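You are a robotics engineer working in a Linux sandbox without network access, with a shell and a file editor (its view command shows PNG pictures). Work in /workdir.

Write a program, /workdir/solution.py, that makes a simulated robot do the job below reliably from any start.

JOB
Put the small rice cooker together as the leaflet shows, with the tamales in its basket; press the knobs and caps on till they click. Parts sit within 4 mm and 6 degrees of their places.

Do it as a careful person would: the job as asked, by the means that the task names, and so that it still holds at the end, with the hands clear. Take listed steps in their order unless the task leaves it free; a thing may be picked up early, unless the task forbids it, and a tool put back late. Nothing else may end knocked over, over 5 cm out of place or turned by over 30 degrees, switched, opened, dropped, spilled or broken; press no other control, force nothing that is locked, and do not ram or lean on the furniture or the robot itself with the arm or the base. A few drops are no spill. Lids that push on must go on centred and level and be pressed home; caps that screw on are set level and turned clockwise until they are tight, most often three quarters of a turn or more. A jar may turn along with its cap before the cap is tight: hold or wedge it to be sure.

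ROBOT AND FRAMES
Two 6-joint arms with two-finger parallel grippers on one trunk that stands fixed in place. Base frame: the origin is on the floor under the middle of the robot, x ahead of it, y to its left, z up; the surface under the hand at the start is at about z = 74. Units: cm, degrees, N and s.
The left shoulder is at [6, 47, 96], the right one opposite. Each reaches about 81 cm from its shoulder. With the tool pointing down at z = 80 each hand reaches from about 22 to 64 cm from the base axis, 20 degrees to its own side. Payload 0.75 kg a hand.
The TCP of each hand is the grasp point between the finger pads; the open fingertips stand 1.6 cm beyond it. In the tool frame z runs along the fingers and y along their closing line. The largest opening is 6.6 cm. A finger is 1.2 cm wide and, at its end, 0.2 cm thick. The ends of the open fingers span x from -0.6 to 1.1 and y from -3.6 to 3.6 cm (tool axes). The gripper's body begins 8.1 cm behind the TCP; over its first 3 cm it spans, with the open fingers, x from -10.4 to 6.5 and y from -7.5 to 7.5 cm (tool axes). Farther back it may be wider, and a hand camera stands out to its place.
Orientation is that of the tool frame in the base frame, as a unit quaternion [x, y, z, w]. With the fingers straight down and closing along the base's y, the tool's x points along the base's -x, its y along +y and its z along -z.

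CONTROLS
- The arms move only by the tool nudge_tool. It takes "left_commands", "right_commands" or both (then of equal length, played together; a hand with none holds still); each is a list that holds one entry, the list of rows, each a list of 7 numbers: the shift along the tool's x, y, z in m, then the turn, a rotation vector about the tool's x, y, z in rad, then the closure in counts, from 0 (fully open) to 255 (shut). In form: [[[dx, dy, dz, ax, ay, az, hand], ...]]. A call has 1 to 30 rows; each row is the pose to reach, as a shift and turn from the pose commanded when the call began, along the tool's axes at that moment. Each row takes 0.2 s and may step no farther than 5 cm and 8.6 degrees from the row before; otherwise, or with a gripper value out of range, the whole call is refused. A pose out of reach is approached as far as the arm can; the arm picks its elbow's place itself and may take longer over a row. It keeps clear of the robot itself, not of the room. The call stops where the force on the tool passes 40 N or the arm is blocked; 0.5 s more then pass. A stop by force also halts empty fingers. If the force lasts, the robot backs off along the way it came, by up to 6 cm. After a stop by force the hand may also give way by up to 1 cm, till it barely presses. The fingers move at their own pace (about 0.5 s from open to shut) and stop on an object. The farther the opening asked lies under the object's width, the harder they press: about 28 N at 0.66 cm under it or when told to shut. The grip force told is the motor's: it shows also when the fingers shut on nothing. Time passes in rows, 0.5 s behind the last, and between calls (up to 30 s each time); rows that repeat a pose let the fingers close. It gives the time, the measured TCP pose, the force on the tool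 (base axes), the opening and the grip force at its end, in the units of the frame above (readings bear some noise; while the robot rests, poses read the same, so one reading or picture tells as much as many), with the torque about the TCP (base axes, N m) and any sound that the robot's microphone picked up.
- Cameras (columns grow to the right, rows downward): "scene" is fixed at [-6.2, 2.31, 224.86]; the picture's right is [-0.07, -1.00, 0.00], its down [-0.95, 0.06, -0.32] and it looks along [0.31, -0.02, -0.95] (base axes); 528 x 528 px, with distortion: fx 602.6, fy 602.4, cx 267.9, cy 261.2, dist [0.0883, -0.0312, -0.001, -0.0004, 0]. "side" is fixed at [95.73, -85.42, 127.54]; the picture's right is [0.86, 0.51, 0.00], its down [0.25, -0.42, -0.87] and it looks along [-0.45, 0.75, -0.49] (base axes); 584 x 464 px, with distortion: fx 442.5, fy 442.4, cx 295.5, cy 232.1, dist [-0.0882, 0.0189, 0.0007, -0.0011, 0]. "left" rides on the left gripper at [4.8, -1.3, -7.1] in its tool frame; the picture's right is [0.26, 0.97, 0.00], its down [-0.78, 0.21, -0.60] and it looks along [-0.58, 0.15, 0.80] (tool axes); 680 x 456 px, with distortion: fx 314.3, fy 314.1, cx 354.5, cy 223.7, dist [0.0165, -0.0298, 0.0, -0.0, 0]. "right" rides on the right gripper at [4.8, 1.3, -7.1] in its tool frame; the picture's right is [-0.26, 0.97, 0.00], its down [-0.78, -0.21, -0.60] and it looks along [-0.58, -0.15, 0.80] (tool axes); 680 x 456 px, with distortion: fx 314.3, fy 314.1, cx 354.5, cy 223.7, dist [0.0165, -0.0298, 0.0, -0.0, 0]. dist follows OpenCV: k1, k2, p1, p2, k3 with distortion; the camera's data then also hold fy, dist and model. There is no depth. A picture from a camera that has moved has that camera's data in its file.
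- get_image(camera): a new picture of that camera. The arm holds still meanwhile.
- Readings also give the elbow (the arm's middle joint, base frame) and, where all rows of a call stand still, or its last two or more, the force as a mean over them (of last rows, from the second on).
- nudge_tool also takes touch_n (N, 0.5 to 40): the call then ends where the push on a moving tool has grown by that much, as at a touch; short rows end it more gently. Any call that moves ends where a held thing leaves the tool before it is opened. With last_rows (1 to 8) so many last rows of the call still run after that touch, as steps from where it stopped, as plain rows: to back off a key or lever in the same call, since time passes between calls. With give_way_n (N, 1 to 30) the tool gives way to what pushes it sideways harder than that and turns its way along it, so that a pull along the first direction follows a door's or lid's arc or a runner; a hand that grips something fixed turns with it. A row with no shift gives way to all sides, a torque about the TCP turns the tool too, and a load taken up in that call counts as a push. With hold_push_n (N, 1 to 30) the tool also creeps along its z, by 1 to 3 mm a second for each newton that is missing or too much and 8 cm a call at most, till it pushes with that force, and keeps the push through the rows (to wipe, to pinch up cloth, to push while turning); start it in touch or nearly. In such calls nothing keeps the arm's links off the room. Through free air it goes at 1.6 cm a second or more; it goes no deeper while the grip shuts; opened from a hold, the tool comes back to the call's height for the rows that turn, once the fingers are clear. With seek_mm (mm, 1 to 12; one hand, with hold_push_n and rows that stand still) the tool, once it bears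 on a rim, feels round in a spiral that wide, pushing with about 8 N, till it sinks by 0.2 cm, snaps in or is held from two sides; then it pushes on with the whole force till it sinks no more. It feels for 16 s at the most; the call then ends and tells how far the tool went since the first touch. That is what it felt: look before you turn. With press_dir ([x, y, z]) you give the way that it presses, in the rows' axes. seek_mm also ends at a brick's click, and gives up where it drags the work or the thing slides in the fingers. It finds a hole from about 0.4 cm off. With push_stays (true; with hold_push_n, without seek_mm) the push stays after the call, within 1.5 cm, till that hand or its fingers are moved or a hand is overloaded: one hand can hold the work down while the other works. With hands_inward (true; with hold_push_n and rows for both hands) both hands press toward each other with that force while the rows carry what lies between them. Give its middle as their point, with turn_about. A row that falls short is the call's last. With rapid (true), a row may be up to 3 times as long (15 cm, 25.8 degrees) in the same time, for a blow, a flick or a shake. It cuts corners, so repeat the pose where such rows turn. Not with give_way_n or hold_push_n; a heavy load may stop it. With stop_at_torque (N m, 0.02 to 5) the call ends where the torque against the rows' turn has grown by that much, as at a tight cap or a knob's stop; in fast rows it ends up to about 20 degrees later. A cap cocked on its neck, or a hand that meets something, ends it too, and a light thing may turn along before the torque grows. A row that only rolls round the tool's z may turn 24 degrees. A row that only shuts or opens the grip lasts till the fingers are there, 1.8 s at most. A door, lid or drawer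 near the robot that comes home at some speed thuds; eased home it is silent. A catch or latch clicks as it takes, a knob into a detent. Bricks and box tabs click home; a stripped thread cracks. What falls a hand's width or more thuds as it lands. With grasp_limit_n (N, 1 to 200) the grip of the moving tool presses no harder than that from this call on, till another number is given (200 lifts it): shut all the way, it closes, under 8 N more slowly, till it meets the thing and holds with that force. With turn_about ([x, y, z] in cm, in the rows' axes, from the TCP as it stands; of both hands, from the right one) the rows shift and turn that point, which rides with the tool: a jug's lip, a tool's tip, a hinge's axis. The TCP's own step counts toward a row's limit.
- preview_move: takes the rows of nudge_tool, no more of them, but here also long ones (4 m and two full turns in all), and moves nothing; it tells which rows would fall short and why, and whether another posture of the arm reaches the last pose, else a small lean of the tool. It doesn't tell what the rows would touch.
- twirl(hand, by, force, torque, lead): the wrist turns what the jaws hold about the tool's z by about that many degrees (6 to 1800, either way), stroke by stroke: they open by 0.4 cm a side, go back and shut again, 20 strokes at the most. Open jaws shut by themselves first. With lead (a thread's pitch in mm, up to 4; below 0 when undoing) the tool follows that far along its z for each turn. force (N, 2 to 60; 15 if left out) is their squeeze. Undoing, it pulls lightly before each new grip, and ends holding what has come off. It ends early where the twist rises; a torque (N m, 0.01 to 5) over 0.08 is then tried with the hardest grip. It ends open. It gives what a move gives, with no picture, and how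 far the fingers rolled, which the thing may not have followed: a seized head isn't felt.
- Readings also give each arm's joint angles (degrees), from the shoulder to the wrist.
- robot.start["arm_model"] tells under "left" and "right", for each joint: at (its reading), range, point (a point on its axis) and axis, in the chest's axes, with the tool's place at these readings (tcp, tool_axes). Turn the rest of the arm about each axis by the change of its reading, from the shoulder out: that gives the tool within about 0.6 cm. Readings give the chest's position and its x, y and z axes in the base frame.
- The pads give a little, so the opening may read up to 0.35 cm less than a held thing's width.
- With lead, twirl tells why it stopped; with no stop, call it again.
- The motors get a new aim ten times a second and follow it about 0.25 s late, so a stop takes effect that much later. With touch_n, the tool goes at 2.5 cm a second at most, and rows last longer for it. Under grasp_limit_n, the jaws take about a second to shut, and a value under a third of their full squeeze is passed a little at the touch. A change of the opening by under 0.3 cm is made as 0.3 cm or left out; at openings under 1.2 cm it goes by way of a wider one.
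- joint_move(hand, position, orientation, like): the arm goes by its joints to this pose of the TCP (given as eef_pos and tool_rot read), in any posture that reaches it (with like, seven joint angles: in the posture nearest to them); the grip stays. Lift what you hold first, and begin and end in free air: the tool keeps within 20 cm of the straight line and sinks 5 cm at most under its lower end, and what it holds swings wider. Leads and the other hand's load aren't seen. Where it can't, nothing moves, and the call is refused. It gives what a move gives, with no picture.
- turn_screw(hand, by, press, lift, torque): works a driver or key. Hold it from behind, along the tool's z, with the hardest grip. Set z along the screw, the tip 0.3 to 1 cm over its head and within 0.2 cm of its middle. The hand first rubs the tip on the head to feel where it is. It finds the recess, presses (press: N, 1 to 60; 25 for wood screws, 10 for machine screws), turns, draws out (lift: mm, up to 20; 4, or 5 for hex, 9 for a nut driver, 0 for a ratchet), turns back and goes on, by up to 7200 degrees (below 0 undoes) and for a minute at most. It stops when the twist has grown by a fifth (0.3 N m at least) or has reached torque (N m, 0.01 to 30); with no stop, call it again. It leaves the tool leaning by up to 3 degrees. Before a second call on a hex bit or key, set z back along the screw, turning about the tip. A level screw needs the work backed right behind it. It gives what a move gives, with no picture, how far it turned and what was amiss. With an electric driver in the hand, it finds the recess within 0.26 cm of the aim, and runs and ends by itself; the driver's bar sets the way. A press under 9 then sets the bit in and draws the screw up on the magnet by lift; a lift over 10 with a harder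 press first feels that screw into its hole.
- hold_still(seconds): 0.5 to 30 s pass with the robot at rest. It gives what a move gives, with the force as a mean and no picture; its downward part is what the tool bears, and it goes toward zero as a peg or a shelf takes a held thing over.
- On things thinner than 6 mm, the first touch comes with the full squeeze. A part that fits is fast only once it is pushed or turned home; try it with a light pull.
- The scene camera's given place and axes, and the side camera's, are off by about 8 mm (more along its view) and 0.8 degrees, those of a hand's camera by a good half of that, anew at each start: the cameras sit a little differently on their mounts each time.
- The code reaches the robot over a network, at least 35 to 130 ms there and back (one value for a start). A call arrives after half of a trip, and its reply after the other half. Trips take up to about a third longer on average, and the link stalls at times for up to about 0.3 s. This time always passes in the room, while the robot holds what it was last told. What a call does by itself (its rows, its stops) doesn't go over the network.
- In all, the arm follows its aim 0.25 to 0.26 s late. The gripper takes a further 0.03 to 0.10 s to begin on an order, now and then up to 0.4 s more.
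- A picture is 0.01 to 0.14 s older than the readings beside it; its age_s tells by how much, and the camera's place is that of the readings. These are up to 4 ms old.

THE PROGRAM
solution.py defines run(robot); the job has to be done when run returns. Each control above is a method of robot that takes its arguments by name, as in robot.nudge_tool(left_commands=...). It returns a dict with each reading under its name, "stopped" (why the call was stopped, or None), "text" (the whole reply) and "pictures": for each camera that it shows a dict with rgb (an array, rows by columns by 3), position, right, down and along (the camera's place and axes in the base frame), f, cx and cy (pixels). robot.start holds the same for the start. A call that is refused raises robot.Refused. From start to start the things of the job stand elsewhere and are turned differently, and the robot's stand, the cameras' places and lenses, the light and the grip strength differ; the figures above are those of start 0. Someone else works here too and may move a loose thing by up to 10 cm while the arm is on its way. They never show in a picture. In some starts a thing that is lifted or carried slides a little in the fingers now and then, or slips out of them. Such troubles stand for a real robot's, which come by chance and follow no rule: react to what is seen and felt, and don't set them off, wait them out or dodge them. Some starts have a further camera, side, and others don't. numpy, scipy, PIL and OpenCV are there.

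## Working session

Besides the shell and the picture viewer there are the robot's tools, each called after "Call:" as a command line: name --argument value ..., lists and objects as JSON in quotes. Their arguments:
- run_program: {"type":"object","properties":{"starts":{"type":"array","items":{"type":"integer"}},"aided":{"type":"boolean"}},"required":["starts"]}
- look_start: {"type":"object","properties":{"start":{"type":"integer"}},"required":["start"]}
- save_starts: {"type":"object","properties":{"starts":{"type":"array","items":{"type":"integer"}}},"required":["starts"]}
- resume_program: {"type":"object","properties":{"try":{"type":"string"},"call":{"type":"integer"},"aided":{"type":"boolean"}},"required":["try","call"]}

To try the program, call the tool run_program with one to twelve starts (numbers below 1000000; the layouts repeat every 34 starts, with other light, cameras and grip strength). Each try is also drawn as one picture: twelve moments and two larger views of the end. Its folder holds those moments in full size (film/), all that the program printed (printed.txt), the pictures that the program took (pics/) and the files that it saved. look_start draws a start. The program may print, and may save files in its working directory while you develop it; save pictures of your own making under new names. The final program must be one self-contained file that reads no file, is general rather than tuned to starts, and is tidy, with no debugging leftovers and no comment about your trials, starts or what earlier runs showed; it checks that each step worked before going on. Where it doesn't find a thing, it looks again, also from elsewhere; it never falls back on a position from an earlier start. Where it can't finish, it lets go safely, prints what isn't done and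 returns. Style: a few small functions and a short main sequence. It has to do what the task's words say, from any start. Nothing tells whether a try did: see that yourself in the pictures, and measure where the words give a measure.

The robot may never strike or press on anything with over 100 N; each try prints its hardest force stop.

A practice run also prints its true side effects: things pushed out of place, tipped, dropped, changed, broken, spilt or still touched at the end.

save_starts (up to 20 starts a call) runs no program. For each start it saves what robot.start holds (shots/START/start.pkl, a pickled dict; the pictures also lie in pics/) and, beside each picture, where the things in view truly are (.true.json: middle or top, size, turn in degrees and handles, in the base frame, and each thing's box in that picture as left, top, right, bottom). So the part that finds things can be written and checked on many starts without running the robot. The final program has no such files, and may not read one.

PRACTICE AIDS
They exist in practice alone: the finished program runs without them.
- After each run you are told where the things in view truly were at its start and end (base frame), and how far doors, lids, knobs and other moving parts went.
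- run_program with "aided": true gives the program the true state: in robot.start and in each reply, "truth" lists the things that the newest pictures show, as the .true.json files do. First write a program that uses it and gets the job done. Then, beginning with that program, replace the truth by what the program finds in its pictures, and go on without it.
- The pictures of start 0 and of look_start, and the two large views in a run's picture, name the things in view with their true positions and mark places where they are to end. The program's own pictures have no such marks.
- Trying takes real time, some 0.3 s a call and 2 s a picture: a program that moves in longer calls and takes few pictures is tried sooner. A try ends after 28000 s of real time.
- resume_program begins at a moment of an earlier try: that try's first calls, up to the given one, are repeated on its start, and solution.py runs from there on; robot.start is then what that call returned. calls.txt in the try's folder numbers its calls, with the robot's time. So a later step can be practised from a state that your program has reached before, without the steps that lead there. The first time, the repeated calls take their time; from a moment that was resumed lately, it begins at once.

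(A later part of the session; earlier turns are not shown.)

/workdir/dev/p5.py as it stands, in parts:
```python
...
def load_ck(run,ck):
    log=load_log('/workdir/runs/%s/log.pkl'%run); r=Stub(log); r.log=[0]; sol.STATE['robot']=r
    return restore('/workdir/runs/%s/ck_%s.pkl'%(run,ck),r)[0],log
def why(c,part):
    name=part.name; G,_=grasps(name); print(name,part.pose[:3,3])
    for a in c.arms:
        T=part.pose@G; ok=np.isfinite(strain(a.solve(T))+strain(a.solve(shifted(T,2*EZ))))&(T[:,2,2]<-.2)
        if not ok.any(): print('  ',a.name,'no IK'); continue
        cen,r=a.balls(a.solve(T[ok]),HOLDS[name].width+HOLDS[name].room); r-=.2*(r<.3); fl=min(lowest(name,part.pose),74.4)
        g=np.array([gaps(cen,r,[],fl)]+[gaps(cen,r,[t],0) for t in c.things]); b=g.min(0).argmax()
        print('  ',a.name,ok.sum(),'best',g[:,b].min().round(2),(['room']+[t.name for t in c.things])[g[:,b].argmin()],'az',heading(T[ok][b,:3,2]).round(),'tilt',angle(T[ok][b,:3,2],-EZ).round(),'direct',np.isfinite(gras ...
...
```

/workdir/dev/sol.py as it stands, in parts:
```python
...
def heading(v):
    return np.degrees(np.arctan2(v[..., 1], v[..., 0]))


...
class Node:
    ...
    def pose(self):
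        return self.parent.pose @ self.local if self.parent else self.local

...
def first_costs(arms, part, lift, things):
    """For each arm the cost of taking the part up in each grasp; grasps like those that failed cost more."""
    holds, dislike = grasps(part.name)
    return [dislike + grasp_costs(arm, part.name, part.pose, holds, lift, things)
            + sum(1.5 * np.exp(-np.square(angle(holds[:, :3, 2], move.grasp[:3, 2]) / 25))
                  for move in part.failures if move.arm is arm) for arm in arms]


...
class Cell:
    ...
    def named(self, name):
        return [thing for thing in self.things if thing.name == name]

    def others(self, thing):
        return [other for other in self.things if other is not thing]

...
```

Call:
run_program --starts '[240,274,245,266,253,255,244,263,264,265,270,252]' --aided true

```text
start 240: the program ran to its end; ended at 766 s after 507 calls; force stops 0; side effects: none; picture: runs/033_start240/film.png
truly, at the start (base frame, cm): small cooker body middle [37.5, 2.2, 79.7], turned 2.0 degrees; small inner pot middle [50.4, 27.0, 79.1], turned -90.0 degrees; steamer basket middle [50.2, -21.2, 76.9], turned -90.0 degrees; tamale middle [28.1, 23.5, 75.5], turned -90.0 degrees; tamale middle [33.2, 23.5, 75.5], turned -90.0 degrees; tamale middle [38.3, 23.5, 75.5], turned -90.0 degrees; inner lid middle [31.7, -41.3, 77.0], turned 88.0 degrees; outer lid middle [35.0, 40.4, 76.4], turned -90.0 degrees; float valve middle [59.4, 56.9, 75.3], turned -89.0 degrees; drip cup middle [47.2, -34.1, 76.8], turned 176.0 degrees; paddle holder middle [55.1, 3.0, 77.0], turned -108.0 degrees; rice paddle middle [45.2, -51.5, 82.5], turned 27.0 degrees; lid knob middle [57.2, 41.9, 75.5],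 turned 52.0 degrees; vent cap middle [27.6, -23.9, 75.2], turned 117.0 degrees; timer knob middle [36.9, -22.7, 75.3], turned -118.0 degrees; button cap middle [50.1, 38.8, 75.2], turned -49.0 degrees
truly, at the end (base frame, cm): small cooker body middle [40.6, 6.1, 79.7], turned -39.0 degrees; small inner pot middle [42.5, 8.0, 82.7], turned -132.0 degrees; steamer basket middle [42.5, 8.1, 89.1], turned -41.0 degrees; tamale middle [42.4, 8.0, 89.0], turned 139.0 degrees; tamale middle [45.1, 11.2, 89.0], turned -40.0 degrees; tamale middle [39.6, 4.9, 89.0], turned -40.0 degrees; inner lid middle [42.4, 8.0, 93.5], turned -142.0 degrees; outer lid middle [42.3, 8.1, 93.1], turned -37.0 degrees; float valve middle [38.0, 11.5, 93.6], turned -9.0 degrees; drip cup middle [30.0, 7.6, 81.6], turned 136.0 degrees; paddle holder middle [44.3, -4.4, 80.9], turned -111.0 degrees; rice paddle middle [44.2, -4.4, 86.9], turned 8.0 degrees; lid knob middle [42.4, 8.0, 96.2], turned 12.0 degrees; vent cap middle [46.7, 4.7, 94.4], turned 48.0 degrees; timer knob middle [32.3, -0.2, 78.9], turned -100.0 degrees; button cap middle [36.3, -3.5, 78.8], turned 40.0 degrees

start 274: the program ran to its end; ended at 949 s after 607 calls; force stops 0; side effects: none; picture: runs/033_start274/film.png
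truly, at the start (base frame, cm): small cooker body middle [37.5, 2.2, 79.7], turned 2.0 degrees; small inner pot middle [50.4, 27.0, 79.1], turned -90.0 degrees; steamer basket middle [50.2, -21.2, 76.9], turned -90.0 degrees; tamale middle [28.1, 23.5, 75.5], turned -90.0 degrees; tamale middle [33.2, 23.5, 75.5], turned -90.0 degrees; tamale middle [38.3, 23.5, 75.5], turned -90.0 degrees; inner lid middle [31.7, -41.3, 77.0], turned 88.0 degrees; outer lid middle [35.0, 40.4, 76.4], turned -90.0 degrees; float valve middle [59.4, 56.9, 75.3], turned -89.0 degrees; drip cup middle [47.2, -34.1, 76.8], turned 176.0 degrees; paddle holder middle [55.1, 3.0, 77.0], turned -108.0 degrees; rice paddle middle [45.2, -51.5, 82.5], turned 27.0 degrees; lid knob middle [57.2, 41.9, 75.5], turned 52.0 degrees; vent cap middle [27.6, -23.9, 75.2], turned 117.0 degrees; timer knob middle [36.9, -22.7, 75.3], turned -118.0 degrees; lid mat middle [42.4, -28.0, 75.9], turned -90.0 degrees
truly, at the end (base frame, cm): small cooker body middle [38.7, 2.0, 79.7], turned -24.0 degrees; small inner pot middle [39.8, 4.5, 82.7], turned -115.0 degrees; steamer basket middle [39.9, 4.4, 89.1], turned 156.0 degrees; tamale middle [39.9, 4.4, 89.0], turned -24.0 degrees; tamale middle [38.2, 0.5, 89.0], turned -24.0 degrees; tamale middle [41.5, 8.3, 89.0], turned 157.0 degrees; inner lid middle [39.8, 4.4, 93.5], turned -165.0 degrees; outer lid middle [39.8, 4.4, 93.1], turned -23.0 degrees; float valve middle [34.8, 6.5, 93.6], turned 129.0 degrees; drip cup middle [28.1, 0.5, 81.6], turned 145.0 degrees; paddle holder middle [45.1, -7.1, 80.9], turned -117.0 degrees; rice paddle middle [45.1, -7.1, 86.9], turned -159.0 degrees; lid knob middle [39.8, 4.4, 96.2], turned 29.0 degrees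; vent cap middle [44.9, 2.2, 94.4], turned 74.0 degrees; timer knob middle [32.3, -6.3, 78.9], turned -84.0 degrees; button cap middle [37.1, -8.4, 78.8], turned 67.0 degrees

start 245: the program ran to its end; ended at 1095 s after 631 calls; force stops 0; side effects: none; picture: runs/033_start245/film.png
truly, at the start (base frame, cm): small cooker body middle [45.3, -3.4, 79.7], turned 1.0 degrees; small inner pot middle [55.4, 22.0, 79.1], turned -90.0 degrees; steamer basket middle [55.2, -26.2, 76.9], turned -90.0 degrees; tamale middle [30.7, 17.5, 75.5], turned 20.0 degrees; tamale middle [38.2, 18.5, 75.5], turned -90.0 degrees; tamale middle [43.3, 18.5, 75.5], turned -90.0 degrees; inner lid middle [38.5, -48.3, 77.0], turned -103.0 degrees; outer lid middle [40.0, 35.4, 76.4], turned -90.0 degrees; float valve middle [62.6, 0.9, 75.3], turned 132.0 degrees; drip cup middle [29.1, -28.1, 76.4], turned -150.0 degrees; paddle holder middle [29.6, 4.8, 77.0], turned -108.0 degrees; rice paddle middle [69.3, -22.9, 82.5], turned -163.0 degrees; lid knob middle [59.4, 51.3, 75.1], turned -21.0 degrees; vent cap middle [60.3, -6.1, 74.8], turned 105.0 degrees; timer knob middle [38.2, -30.0, 75.3], turned 74.0 degrees; button cap middle [39.2, 52.7, 74.8], turned -110.0 degrees
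truly, at the end (base frame, cm): small cooker body middle [40.1, -4.2, 79.7], turned -96.0 degrees; small inner pot middle [42.8, -4.6, 82.7], turned 175.0 degrees; steamer basket middle [42.7, -4.7, 89.1], turned -97.0 degrees; tamale middle [42.7, -4.6, 89.0], turned -96.0 degrees; tamale middle [38.5, -4.3, 89.0], turned -96.0 degrees; inner lid middle [42.6, -4.8, 93.5], turned 159.0 degrees; outer lid middle [42.6, -4.7, 93.1], turned -98.0 degrees; float valve middle [43.5, 0.7, 93.6], turned -177.0 degrees; drip cup middle [35.3, 5.4, 81.6], turned 100.0 degrees; paddle holder middle [33.4, -13.2, 80.9], turned -130.0 degrees; rice paddle middle [33.4, -13.2, 86.9], turned -47.0 degrees; lid knob middle [42.6, -4.8, 96.2], turned -117.0 degrees; vent cap middle [41.8, -10.2, 94.4], turned 17.0 degrees; timer knob middle [30.2, -0.8, 78.9], turned -23.0 degrees; button cap middle [29.6, -5.9, 78.8], turned 153.0 degrees; pot mat middle [47.4, 29.0, 74.7], turned -90.0 degrees

start 266: the program ran to its end; ended at 249 s after 152 calls; force stops 0; side effects: none; picture: runs/033_start266/film.png
truly, at the start (base frame, cm): small cooker body middle [48.0, -2.1, 79.7], turned -93.0 degrees; small inner pot middle [56.9, 21.1, 79.1], turned -90.0 degrees; steamer basket middle [56.2, -27.5, 76.9], turned -90.0 degrees; tamale middle [33.3, 21.7, 75.5], turned -132.0 degrees; tamale middle [30.7, 2.8, 75.1], turned -88.0 degrees; tamale middle [30.6, -11.6, 75.1], turned -108.0 degrees; inner lid middle [40.6, -41.0, 77.0], turned -90.0 degrees; outer lid middle [43.3, 41.7, 76.4], turned -90.0 degrees; float valve middle [43.9, 16.3, 75.7], turned -64.0 degrees; drip cup middle [54.7, -46.8, 76.8], turned -54.0 degrees; paddle holder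 middle [39.0, -21.6, 77.4], turned -23.0 degrees; rice paddle middle [60.0, -56.5, 82.5], turned 40.0 degrees; lid knob middle [58.8, 34.7, 75.5], turned -60.0 degrees; vent cap middle [67.3, -8.8, 74.8], turned -33.0 degrees; timer knob middle [28.3, -20.9, 74.9], turned 97.0 degrees; button cap middle [65.7, 48.7, 74.8], turned -26.0 degrees
truly, at the end (base frame, cm): small cooker body middle [48.0, -2.1, 79.7], turned -93.0 degrees; small inner pot middle [56.9, 21.1, 79.1], turned -90.0 degrees; steamer basket middle [56.2, -27.5, 76.9], turned -90.0 degrees; tamale middle [33.3, 21.7, 75.5], turned -132.0 degrees; tamale middle [30.7, 2.8, 75.1], turned -88.0 degrees; tamale middle [30.6, -11.6, 75.1], turned -108.0 degrees; inner lid middle [40.6, -41.0, 77.0], turned -90.0 degrees; outer lid middle [43.3, 41.7, 76.4], turned -90.0 degrees; float valve middle [43.9, 16.3, 75.7], turned -64.0 degrees; drip cup middle [54.7, -46.8, 76.8], turned -54.0 degrees; paddle holder middle [39.0, -21.6, 77.4], turned -23.0 degrees; rice paddle middle [60.0, -56.5, 82.5], turned 40.0 degrees; lid knob middle [58.8, 34.7, 75.5], turned -60.0 degrees; vent cap middle [67.3, -8.8, 74.8], turned -33.0 degrees; timer knob middle [37.9, 0.8, 78.9], turned 4.0 degrees; button cap middle [74.9, 47.5, 74.8], turned -29.0 degrees

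start 253: the program ran to its end; ended at 801 s after 521 calls; force stops 0; side effects: none; picture: runs/033_start253/film.png
truly, at the start (base frame, cm): small cooker body middle [44.9, -4.1, 79.7], turned -89.0 degrees; small inner pot middle [54.1, 19.5, 79.1], turned -91.0 degrees; steamer basket middle [53.2, -28.7, 76.9], turned -87.0 degrees; tamale middle [31.8, 16.3, 75.5], turned -91.0 degrees; tamale middle [28.5, -2.2, 75.1], turned -98.0 degrees; tamale middle [38.3, 14.7, 75.5], turned 109.0 degrees; inner lid middle [38.3, -43.1, 77.0], turned -87.0 degrees; outer lid middle [38.9, 33.1, 76.4], turned -91.0 degrees; float valve middle [62.4, 53.8, 75.3], turned 71.0 degrees; drip cup middle [32.3, -30.4, 76.8], turned -87.0 degrees; paddle holder middle [38.6, -25.7, 77.4], turned -87.0 degrees; rice paddle middle [66.7, -58.0, 74.9], turned 38.0 degrees; lid knob middle [52.2, 42.8, 75.4], turned 56.0 degrees; vent cap middle [54.3, -40.3, 75.2], turned -50.0 degrees; timer knob middle [29.0, -10.8, 74.9], turned -15.0 degrees; button cap middle [57.5, 32.7, 75.2], turned -93.0 degrees
truly, at the end (base frame, cm): small cooker body middle [44.9, -4.1, 79.7], turned -89.0 degrees; small inner pot middle [47.6, -4.2, 82.7], turned -168.0 degrees; steamer basket middle [47.6, -4.2, 89.1], turned 91.0 degrees; tamale middle [43.3, -4.2, 89.0], turned -88.0 degrees; tamale middle [51.8, -4.1, 89.0], turned -90.0 degrees; tamale middle [47.6, -4.1, 89.0], turned 92.0 degrees; inner lid middle [47.4, -4.2, 93.5], turned -132.0 degrees; outer lid middle [47.4, -4.1, 93.1], turned -88.0 degrees; float valve middle [47.2, 1.4, 93.6], turned -17.0 degrees; drip cup middle [39.0, 4.9, 81.6], turned -56.0 degrees; paddle holder middle [39.4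, -13.8, 80.9], turned 179.0 degrees; rice paddle middle [39.4, -13.8, 86.9], turned 136.0 degrees; lid knob middle [47.4, -4.2, 96.2], turned 47.0 degrees; vent cap middle [47.7, -9.6, 94.4], turned -136.0 degrees; timer knob middle [34.6, -1.9, 78.9], turned -25.0 degrees; button cap middle [34.7, -7.1, 78.8], turned -80.0 degrees

start 255: the program ran to its end; ended at 970 s after 602 calls; force stops 0; side effects: none; picture: runs/033_start255/film.png
truly, at the start (base frame, cm): small cooker body middle [50.4, 9.3, 79.7], turned 91.0 degrees; small inner pot middle [57.3, 31.5, 79.1], turned -89.0 degrees; steamer basket middle [55.2, -16.2, 76.9], turned -90.0 degrees; tamale middle [35.1, 27.7, 75.5], turned -89.0 degrees; tamale middle [40.2, 27.8, 75.5], turned -89.0 degrees; tamale middle [45.3, 27.8, 75.5], turned -89.0 degrees; inner lid middle [36.1, -36.5, 77.0], turned 179.0 degrees; outer lid middle [41.7, 44.7, 76.4], turned -89.0 degrees; float valve middle [59.4, 41.4, 75.7], turned -150.0 degrees; drip cup middle [29.9, -16.6, 76.6], turned 128.0 degrees; paddle holder middle [31.6, 17.3, 77.0], turned 131.0 degrees; rice paddle middle [70.3, -38.3, 82.5], turned 146.0 degrees; lid knob middle [60.8, 55.1, 75.4], turned 133.0 degrees; vent cap middle [52.3, -47.5, 74.8], turned -27.0 degrees; timer knob middle [32.2, 9.9, 74.9], turned -119.0 degrees; button cap middle [54.9, 44.3, 75.2], turned -89.0 degrees
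truly, at the end (base frame, cm): small cooker body middle [45.9, 6.8, 79.7], turned -9.0 degrees; small inner pot middle [46.6, 9.6, 82.7], turned -99.0 degrees; steamer basket middle [46.6, 9.6, 89.1], turned -9.0 degrees; tamale middle [46.4, 9.6, 89.0], turned -9.0 degrees; tamale middle [47.1, 13.7, 89.0], turned -9.0 degrees; inner lid middle [46.5, 9.6, 93.5], turned -59.0 degrees; outer lid middle [46.5, 9.6, 93.1], turned -11.0 degrees; float valve middle [41.0, 10.6, 93.6], turned -161.0 degrees; drip cup middle [35.9, 2.6, 81.6], turned -31.0 degrees; paddle holder middle [54.3, -0.4, 80.9], turned 161.0 degrees; rice paddle middle [54.3, -0.5, 86.9], turned -141.0 degrees; lid knob middle [46.5, 9.6, 96.2], turned -67.0 degrees; vent cap middle [51.9, 8.6, 94.4], turned 134.0 degrees; timer knob middle [41.9, -2.9, 78.9], turned -118.0 degrees; button cap middle [47.0, -3.7, 78.8], turned -98.0 degrees; lid mat middle [47.4, -23.0, 75.9], turned -90.0 degrees

start 244: the program ran to its end; ended at 927 s after 579 calls; force stops 0; side effects: none; picture: runs/033_start244/film.png
truly, at the start (base frame, cm): small cooker body middle [51.2, 4.1, 79.7], turned 93.0 degrees; small inner pot middle [55.4, 27.0, 79.1], turned -90.0 degrees; steamer basket middle [62.2, -21.3, 76.9], turned -96.0 degrees; tamale middle [33.1, 23.5, 75.5], turned -90.0 degrees; tamale middle [32.6, 12.4, 75.1], turned 72.0 degrees; tamale middle [43.3, 23.5, 75.5], turned -90.0 degrees; inner lid middle [36.3, -35.8, 77.0], turned 57.0 degrees; outer lid middle [40.0, 40.4, 76.4], turned -90.0 degrees; float valve middle [62.3, 55.3, 75.3], turned 113.0 degrees; drip cup middle [29.3, -13.7, 76.6], turned -71.0 degrees; paddle holder middle [42.7, -18.9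, 77.4], turned 158.0 degrees; rice paddle middle [69.8, -48.4, 82.5], turned -120.0 degrees; lid knob middle [63.7, 40.7, 75.5], turned 162.0 degrees; vent cap middle [55.9, -46.1, 74.8], turned 64.0 degrees; timer knob middle [48.6, -16.1, 75.3], turned 3.0 degrees; button cap middle [43.2, 53.1, 74.8], turned -35.0 degrees
truly, at the end (base frame, cm): small cooker body middle [49.3, 1.3, 79.7], turned -51.0 degrees; small inner pot middle [51.5, 3.0, 82.7], turned -139.0 degrees; steamer basket middle [51.6, 2.9, 89.1], turned -51.0 degrees; tamale middle [51.4, 2.8, 88.9], turned -51.0 degrees; tamale middle [54.7, 5.5, 88.9], turned 129.0 degrees; inner lid middle [51.6, 2.8, 93.5], turned 6.0 degrees; outer lid middle [51.6, 2.9, 93.1], turned -53.0 degrees; float valve middle [48.3, 7.3, 93.5], turned -64.0 degrees; drip cup middle [39.1, 4.9, 81.6], turned -52.0 degrees; paddle holder middle [50.8, -9.7, 80.9], turned 102.0 degrees; rice paddle middle [50.8, -9.8, 86.9], turned -3.0 degrees; lid knob middle [51.6, 2.8, 96.2], turned 141.0 degrees; vent cap middle [54.9, -1.5, 94.4], turned 14.0 degrees; timer knob middle [39.8, -3.1, 78.9], turned -8.0 degrees; button cap middle [43.0, -7.2, 78.8], turned -120.0 degrees; lid mat middle [47.4, -28.0, 75.9], turned -90.0 degrees

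start 263: the program ran to its end; ended at 961 s after 658 calls; force stops 0; side effects: none; picture: runs/033_start263/film.png
truly, at the start (base frame, cm): small cooker body middle [47.8, -3.1, 79.7], turned -90.0 degrees; small inner pot middle [54.7, 23.4, 79.1], turned -91.0 degrees; steamer basket middle [55.4, -28.3, 76.9], turned -87.0 degrees; tamale middle [54.1, 35.4, 75.5], turned -12.0 degrees; tamale middle [37.5, 20.1, 75.5], turned -91.0 degrees; tamale middle [42.6, 20.0, 75.5], turned -91.0 degrees; inner lid middle [36.8, -45.8, 77.0], turned 8.0 degrees; outer lid middle [39.4, 37.0, 76.4], turned -91.0 degrees; float valve middle [55.4, 39.0, 75.2], turned -111.0 degrees; drip cup middle [32.8, -25.8, 76.8], turned -63.0 degrees; paddle holder middle [40.1, -28.9, 77.4], turned -73.0 degrees; rice paddle middle [69.1, -13.3, 82.5], turned 17.0 degrees; lid knob middle [59.4, 41.9, 75.5], turned -91.0 degrees; vent cap middle [63.8, -51.1, 75.1], turned -44.0 degrees; timer knob middle [30.8, -10.4, 74.9], turned 125.0 degrees; button cap middle [68.0, 48.3, 74.8], turned 174.0 degrees
truly, at the end (base frame, cm): small cooker body middle [47.8, -3.1, 79.7], turned -90.0 degrees; small inner pot middle [50.4, -3.1, 82.7], turned -67.0 degrees; steamer basket middle [50.3, -3.2, 89.1], turned -90.0 degrees; tamale middle [50.3, -3.2, 89.0], turned -89.0 degrees; tamale middle [46.2, -3.2, 89.0], turned -90.0 degrees; inner lid middle [50.4, -3.3, 93.5], turned 86.0 degrees; outer lid middle [50.4, -3.3, 93.1], turned -92.0 degrees; float valve middle [50.6, 2.2, 93.6], turned -82.0 degrees; drip cup middle [42.0, 6.2, 81.6], turned -22.0 degrees; paddle holder middle [42.0, -12.5, 80.9], turned -162.0 degrees; rice paddle middle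 [41.9, -12.4, 86.9], turned -43.0 degrees; lid knob middle [50.4, -3.3, 96.2], turned 178.0 degrees; vent cap middle [50.2, -8.7, 94.4], turned 24.0 degrees; timer knob middle [37.6, -0.6, 78.9], turned 34.0 degrees; button cap middle [37.6, -5.8, 78.8], turned 108.0 degrees; pot mat middle [46.8, 30.5, 74.7], turned -91.0 degrees

start 264: the program ran to its end; ended at 896 s after 605 calls; force stops 0; side effects: none; picture: runs/033_start264/film.png
truly, at the start (base frame, cm): small cooker body middle [46.9, -3.3, 79.7], turned -87.0 degrees; small inner pot middle [55.4, 22.0, 79.1], turned -90.0 degrees; steamer basket middle [58.5, -35.6, 76.9], turned 61.0 degrees; tamale middle [30.8, 5.5, 75.1], turned 85.0 degrees; tamale middle [36.4, 20.7, 75.5], turned -104.0 degrees; tamale middle [62.1, 36.4, 75.5], turned -97.0 degrees; inner lid middle [34.4, -48.5, 77.0], turned 164.0 degrees; outer lid middle [40.0, 35.4, 76.4], turned -90.0 degrees; float valve middle [51.4, 42.9, 75.7], turned 136.0 degrees; drip cup middle [39.8, -33.5, 76.8], turned -57.0 degrees; paddle holder middle [44.3, -26.6, 77.4], turned -166.0 degrees; rice paddle middle [51.5, -59.3, 74.9], turned -26.0 degrees; lid knob middle [54.2, 54.6, 75.1], turned -158.0 degrees; vent cap middle [67.3, -12.1, 74.8], turned 48.0 degrees; timer knob middle [30.1, -10.9, 74.9], turned -79.0 degrees; button cap middle [27.9, 33.0, 74.8], turned -72.0 degrees
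truly, at the end (base frame, cm): small cooker body middle [46.9, -3.3, 79.7], turned -87.0 degrees; small inner pot middle [49.6, -3.2, 82.7], turned -177.0 degrees; steamer basket middle [49.5, -3.1, 89.1], turned 94.0 degrees; tamale middle [53.8, -2.8, 89.0], turned 93.0 degrees; tamale middle [45.2, -3.3, 89.0], turned -86.0 degrees; inner lid middle [49.4, -3.2, 93.5], turned -102.0 degrees; outer lid middle [49.4, -3.1, 93.1], turned -85.0 degrees; float valve middle [48.9, 2.3, 93.6], turned 21.0 degrees; drip cup middle [40.7, 5.6, 81.6], turned -5.0 degrees; paddle holder middle [41.6, -13.0, 80.9], turned 108.0 degrees; rice paddle middle [41.6, -12.9, 86.9], turned 138.0 degrees; lid knob middle [49.4, -3.2, 96.2], turned 45.0 degrees; vent cap middle [49.9, -8.6, 94.4], turned 13.0 degrees; timer knob middle [36.6, -1.3, 78.9], turned -49.0 degrees; button cap middle [36.8, -6.5, 78.8], turned -129.0 degrees; pot mat middle [47.4, 29.0, 74.7], turned -90.0 degrees

start 265: the program ran to its end; ended at 1006 s after 693 calls; force stops 0; side effects: none; picture: runs/033_start265/film.png
truly, at the start (base frame, cm): small cooker body middle [52.4, 3.1, 79.7], turned -90.0 degrees; small inner pot middle [60.4, 27.0, 79.1], turned -90.0 degrees; steamer basket middle [59.5, -19.2, 76.9], turned -175.0 degrees; tamale middle [36.6, 25.1, 75.5], turned 136.0 degrees; tamale middle [43.2, 23.5, 75.5], turned -90.0 degrees; tamale middle [34.9, 9.3, 75.1], turned 115.0 degrees; inner lid middle [47.4, -46.1, 76.9], turned 32.0 degrees; outer lid middle [45.0, 40.4, 76.4], turned -90.0 degrees; float valve middle [67.2, 44.6, 75.7], turned 94.0 degrees; drip cup middle [41.6, -23.4, 76.8], turned 6.0 degrees; paddle holder middle [45.5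, -14.7, 77.4], turned 95.0 degrees; rice paddle middle [58.3, -51.8, 74.9], turned -19.0 degrees; lid knob middle [63.6, 55.8, 75.1], turned 117.0 degrees; vent cap middle [74.3, -43.2, 74.8], turned -169.0 degrees; timer knob middle [35.2, -15.4, 75.2], turned 146.0 degrees; button cap middle [65.1, 37.4, 75.2], turned 89.0 degrees
truly, at the end (base frame, cm): small cooker body middle [52.4, 3.1, 79.7], turned -90.0 degrees; small inner pot middle [54.9, 3.0, 82.7], turned -177.0 degrees; steamer basket middle [54.8, 3.1, 89.1], turned -88.0 degrees; tamale middle [50.7, 2.9, 89.0], turned 92.0 degrees; tamale middle [59.2, 3.3, 89.0], turned -89.0 degrees; tamale middle [54.9, 3.1, 89.0], turned 91.0 degrees; inner lid middle [54.7, 3.2, 93.5], turned 145.0 degrees; outer lid middle [54.7, 3.3, 93.1], turned -91.0 degrees; float valve middle [54.8, 8.8, 93.6], turned 2.0 degrees; drip cup middle [46.7, 12.2, 81.6], turned -83.0 degrees; paddle holder middle [46.6, -6.4, 80.9], turned 5.0 degrees; rice paddle middle [46.6, -6.4, 86.9], turned 138.0 degrees; lid knob middle [54.7, 3.2, 96.2], turned 29.0 degrees; vent cap middle [54.6, -2.2, 94.4], turned -159.0 degrees; timer knob middle [42.2, 5.5, 78.9], turned 40.0 degrees; button cap middle [42.2, 0.3, 78.8], turned 130.0 degrees

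start 270: the program ran to its end; ended at 862 s after 571 calls; force stops 0; side effects: none; picture: runs/033_start270/film.png
truly, at the start (base frame, cm): small cooker body middle [48.5, -1.3, 79.7], turned -90.0 degrees; small inner pot middle [55.1, 21.0, 79.1], turned -91.0 degrees; steamer basket middle [53.8, -25.7, 76.9], turned -87.0 degrees; tamale middle [31.5, 19.8, 75.5], turned -71.0 degrees; tamale middle [60.4, 33.3, 75.5], turned 144.0 degrees; tamale middle [30.4, -10.2, 75.1], turned 107.0 degrees; inner lid middle [47.1, -47.2, 77.0], turned -7.0 degrees; outer lid middle [39.9, 34.6, 76.4], turned -91.0 degrees; float valve middle [47.3, 47.0, 75.3], turned 76.0 degrees; drip cup middle [29.3, -37.4, 76.7], turned 110.0 degrees; paddle holder middle [40.2, -33.5, 77.4], turned 54.0 degrees; rice paddle middle [72.7, -44.2, 74.9], turned -82.0 degrees; lid knob middle [62.0, 41.4, 75.5], turned -155.0 degrees; vent cap middle [70.7, -53.6, 74.8], turned 156.0 degrees; timer knob middle [39.7, -27.8, 75.3], turned 9.0 degrees; button cap middle [52.6, 53.3, 74.8], turned -124.0 degrees
truly, at the end (base frame, cm): small cooker body middle [48.5, -1.2, 79.7], turned -90.0 degrees; small inner pot middle [51.0, -1.3, 82.7], turned 178.0 degrees; steamer basket middle [51.0, -1.2, 89.1], turned -89.0 degrees; tamale middle [51.1, -1.2, 89.0], turned -89.0 degrees; tamale middle [55.2, -1.1, 89.0], turned 91.0 degrees; inner lid middle [51.0, -1.3, 93.5], turned -45.0 degrees; outer lid middle [51.0, -1.2, 93.1], turned -90.0 degrees; float valve middle [50.9, 4.3, 93.6], turned -11.0 degrees; drip cup middle [42.7, 7.8, 81.6], turned -87.0 degrees; paddle holder middle [42.8, -10.6, 80.9], turned -34.0 degrees; rice paddle middle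 [42.9, -10.6, 86.9], turned -41.0 degrees; lid knob middle [51.0, -1.3, 96.2], turned 115.0 degrees; vent cap middle [51.0, -6.7, 94.4], turned 167.0 degrees; timer knob middle [38.2, 1.2, 78.9], turned 39.0 degrees; button cap middle [38.3, -4.0, 78.8], turned 145.0 degrees; pot mat middle [47.2, 28.1, 74.7], turned -91.0 degrees

start 252: the program ran to its end; ended at 802 s after 530 calls; force stops 0; side effects: none; picture: runs/033_start252/film.png
truly, at the start (base frame, cm): small cooker body middle [47.4, -1.9, 79.7], turned -90.0 degrees; small inner pot middle [56.2, 26.9, 79.1], turned -173.0 degrees; steamer basket middle [62.3, -25.7, 76.9], turned -85.0 degrees; tamale middle [31.4, 14.6, 75.5], turned -42.0 degrees; tamale middle [38.2, 18.5, 75.5], turned -90.0 degrees; tamale middle [43.3, 18.5, 75.5], turned -90.0 degrees; inner lid middle [38.3, -44.1, 77.0], turned 101.0 degrees; outer lid middle [36.8, 41.5, 76.3], turned 93.0 degrees; float valve middle [67.2, 37.2, 75.3], turned -96.0 degrees; drip cup middle [39.3, -25.0, 76.8], turned -85.0 degrees; paddle holder middle [52.8, -41.3, 77.4], turned -166.0 degrees; rice paddle middle [49.2, -57.0, 74.9], turned -15.0 degrees; lid knob middle [59.8, 53.1, 75.1], turned -143.0 degrees; vent cap middle [67.8, -43.8, 74.8], turned 50.0 degrees; timer knob middle [31.0, -1.7, 74.9], turned 128.0 degrees; button cap middle [54.9, 44.1, 75.2], turned -165.0 degrees
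truly, at the end (base frame, cm): small cooker body middle [47.4, -1.9, 79.7], turned -90.0 degrees; small inner pot middle [50.1, -2.0, 82.7], turned 97.0 degrees; steamer basket middle [50.1, -2.1, 89.1], turned -90.0 degrees; tamale middle [50.2, -2.2, 89.0], turned -90.0 degrees; tamale middle [45.9, -2.2, 89.0], turned -90.0 degrees; tamale middle [54.3, -2.1, 89.0], turned -89.0 degrees; inner lid middle [50.1, -2.1, 93.5], turned 72.0 degrees; outer lid middle [50.0, -2.1, 93.1], turned -90.0 degrees; float valve middle [50.0, 3.4, 93.6], turned 173.0 degrees; drip cup middle [41.6, 7.2, 81.6], turned 164.0 degrees; paddle holder middle [41.6, -11.4, 80.9], turned 104.0 degrees; rice paddle middle [41.5, -11.3, 86.9], turned 139.0 degrees; lid knob middle [50.1, -2.1, 96.2], turned 127.0 degrees; vent cap middle [50.0, -7.6, 94.4], turned 21.0 degrees; timer knob middle [37.2, 0.6, 78.9], turned 49.0 degrees; button cap middle [37.2, -4.6, 78.8], turned 106.0 degrees
```

```bash
cd /workdir && grep -v "^$" runs/033_start266/printed.txt | tail -50 | cut -c1-200; cd dev; OMP_NUM_THREADS=1 python score.py 033 2>&1 | cut -c1-250; cd ..; grep -H "TROUBLE" runs/033_*/printed.txt | cut -c1-170 | grep -v 266
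```

```text
[61] checkpoint 61 t=106
[61] plan button cap left 0.0 True  tilt 20.0 lean 0.0 0.0 -0.0 roll 0.0
[66] pick button cap 0.01/0.01  | err [-0.72 -6.3  -0.14] T0
[66] TROUBLE the button cap is not where it was
[74] search button cap 2 0.62 [74.67 47.33 73.88] 2.0
[74] checkpoint 74 t=130
[74] TROUBLE no arm can take the button cap to its place
[80] search button cap 2 0.63 [74.62 47.36 73.93] 2.0
[80] checkpoint 80 t=140
[80] TROUBLE no arm can take the button cap to its place
[86] search button cap 2 0.52 [74.23 47.31 74.14] 0.0
[86] checkpoint 86 t=149
[86] TROUBLE no arm can take the button cap to its place
[92] search button cap 2 0.58 [74.43 47.34 74.17] 0.0
[92] checkpoint 92 t=158
[92] TROUBLE no arm can take the button cap to its place
[98] search button cap 2 0.57 [74.27 47.39 74.18] 0.0
[98] checkpoint 98 t=166
[98] TROUBLE no arm can take the button cap to its place
[104] search button cap 2 0.55 [74.5  47.33 74.02] 2.0
[104] checkpoint 104 t=175
[104] TROUBLE no arm can take the button cap to its place
[110] search button cap 2 0.59 [74.57 47.31 73.95] 1.0
[110] checkpoint 110 t=184
[110] TROUBLE no arm can take the button cap to its place
[116] search button cap 2 0.0 None None
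[120] search button cap 4 0.53 [74.18 47.26 74.14] 0.0
[120] checkpoint 120 t=201
[120] TROUBLE no arm can take the button cap to its place
[126] search button cap 2 0.6 [74.45 47.37 74.03] 2.0
[126] checkpoint 126 t=209
[126] TROUBLE no arm can take the button cap to its place
[132] search button cap 2 0.01 [62.9  42.59 74.13] 2.0
[136] search button cap 4 0.5 [74.16 47.26 74.13] 0.0
[136] checkpoint 136 t=226
[136] TROUBLE no arm can take the button cap to its place
[142] search button cap 2 0.64 [74.53 47.37 73.98] 1.0
[142] checkpoint 142 t=235
[142] TROUBLE no arm can take the button cap to its place
[148] search button cap 2 0.61 [74.47 47.42 74.03] 1.0
[148] checkpoint 148 t=244
Giving up: the button cap could not be put in its place
Traceback (most recent call last):
  File "solution.py", line 2134, in run
    assemble(cell)
    ~~~~~~~~^^^^^^
  File "solution.py", line 2103, in assemble
    raise Trouble(f"the {steps[0].name} could not be put in its place")
<run_path>.Trouble: the button cap could not be put in its place
Not done, or not well in place: button cap, pot, basket, tamale, tamale, tamale, inner lid, outer lid, float valve, vent cap, lid knob, paddle holder, drip cup, paddle.
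240  15 
244  15 
245  15 
252  15 
253  15 pae 0.0/-2
255  15 ta1 3.2
263  15 
264  15 ta0 3.0 pae 1.0/-2
265  15 
266  1 
270  15 
274  15 pae 0.0/-2
runs/033_start244/printed.txt:[67] TROUBLE something has been moved
runs/033_start244/printed.txt:[171] TROUBLE the right arm was stopped: stopped in row 4 (right hand): the held thing left the tool; the commanded pose is now the measured
runs/033_start245/printed.txt:[366] TROUBLE the left arm was stopped: stopped in row 2 (left hand): the held thing left the tool; the commanded pose is now the measured o
runs/033_start263/printed.txt:[95] TROUBLE the pot is not where it was
runs/033_start264/printed.txt:[41] TROUBLE the timer knob is not where it was
runs/033_start264/printed.txt:[542] TROUBLE the paddle stands otherwise than was thought
runs/033_start264/printed.txt:[549] TROUBLE the paddle stands otherwise than was thought
runs/033_start264/printed.txt:[555] TROUBLE the paddle stands otherwise than was thought
runs/033_start265/printed.txt:[606] TROUBLE the drip cup is not where it was
runs/033_start270/printed.txt:[519] TROUBLE the paddle stands otherwise than was thought
runs/033_start274/printed.txt:[208] TROUBLE the left arm was stopped: stopped in row 7 (left hand): the held thing left the tool; the commanded pose is now the measured o
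runs/033_start274/printed.txt:[218] TROUBLE no arm can take the tamale to its place
```

```bash
cd /workdir/dev && export OMP_NUM_THREADS=1 && python - <<'E'
from p5 import *
c,log=load_ck('033_start266',74)
for t in c.things: print(t.name,t.pose[:3,3].round(1),heading(t.pose[:3,0]).round(),end='; ')
print()
p=c.named('button cap')[0]; why(c,p)
f=first_costs(c.arms,p,2,c.others(p)); print([x.min() for x in f])
f=first_costs(c.arms,p,2,[]); print([x.min() for x in f])
print(c.bounds)
E
```

```text
leaflet [69.4 23.9 74.3] -5.0; body [50.3 -2.7 73.8] -93.0; basket [ 55.8 -27.8  74.2] 92.0; pot [56.8 20.9 74.2] 0.0; outer lid [43.2 41.6 74.2] -90.0; inner lid [ 40.  -41.3  74.4] 0.0; drip cup [ 54.1 -47.2  74.3] -0.0; vent cap [67.  -9.2 73.8] 0.0; float valve [43.6 16.2 74.2] -0.0; paddle holder [ 38.5 -21.8  74.3] 0.0; lid knob [58.5 34.5 74.3] 0.0; paddle [ 59.3 -57.   73.9] 39.0; timer knob [37.5  0.5 77.9] -93.0; tamale [32.9 21.5 74.2] 48.0; paddle socket [ 60.3 -46.2  74.3] 0.0; valve socket [ 35.7 -34.6  74.3] 1.0; tamale [30.3  2.6 73.8] 90.0; tamale [ 30.2 -11.7  73.8] 72.0; button cap [74.7 47.3 73.9] -0.0; 
button cap [74.67 47.33 73.88]
   left 127 best -0.61 leaflet az -40.0 tilt 50.0 direct 0
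   right no IK
[np.float64(inf), np.float64(inf)]
[np.float64(0.1811346266676563), np.float64(inf)]
[[ 26.44 -57.9 ]
 [ 72.    50.51]]
```

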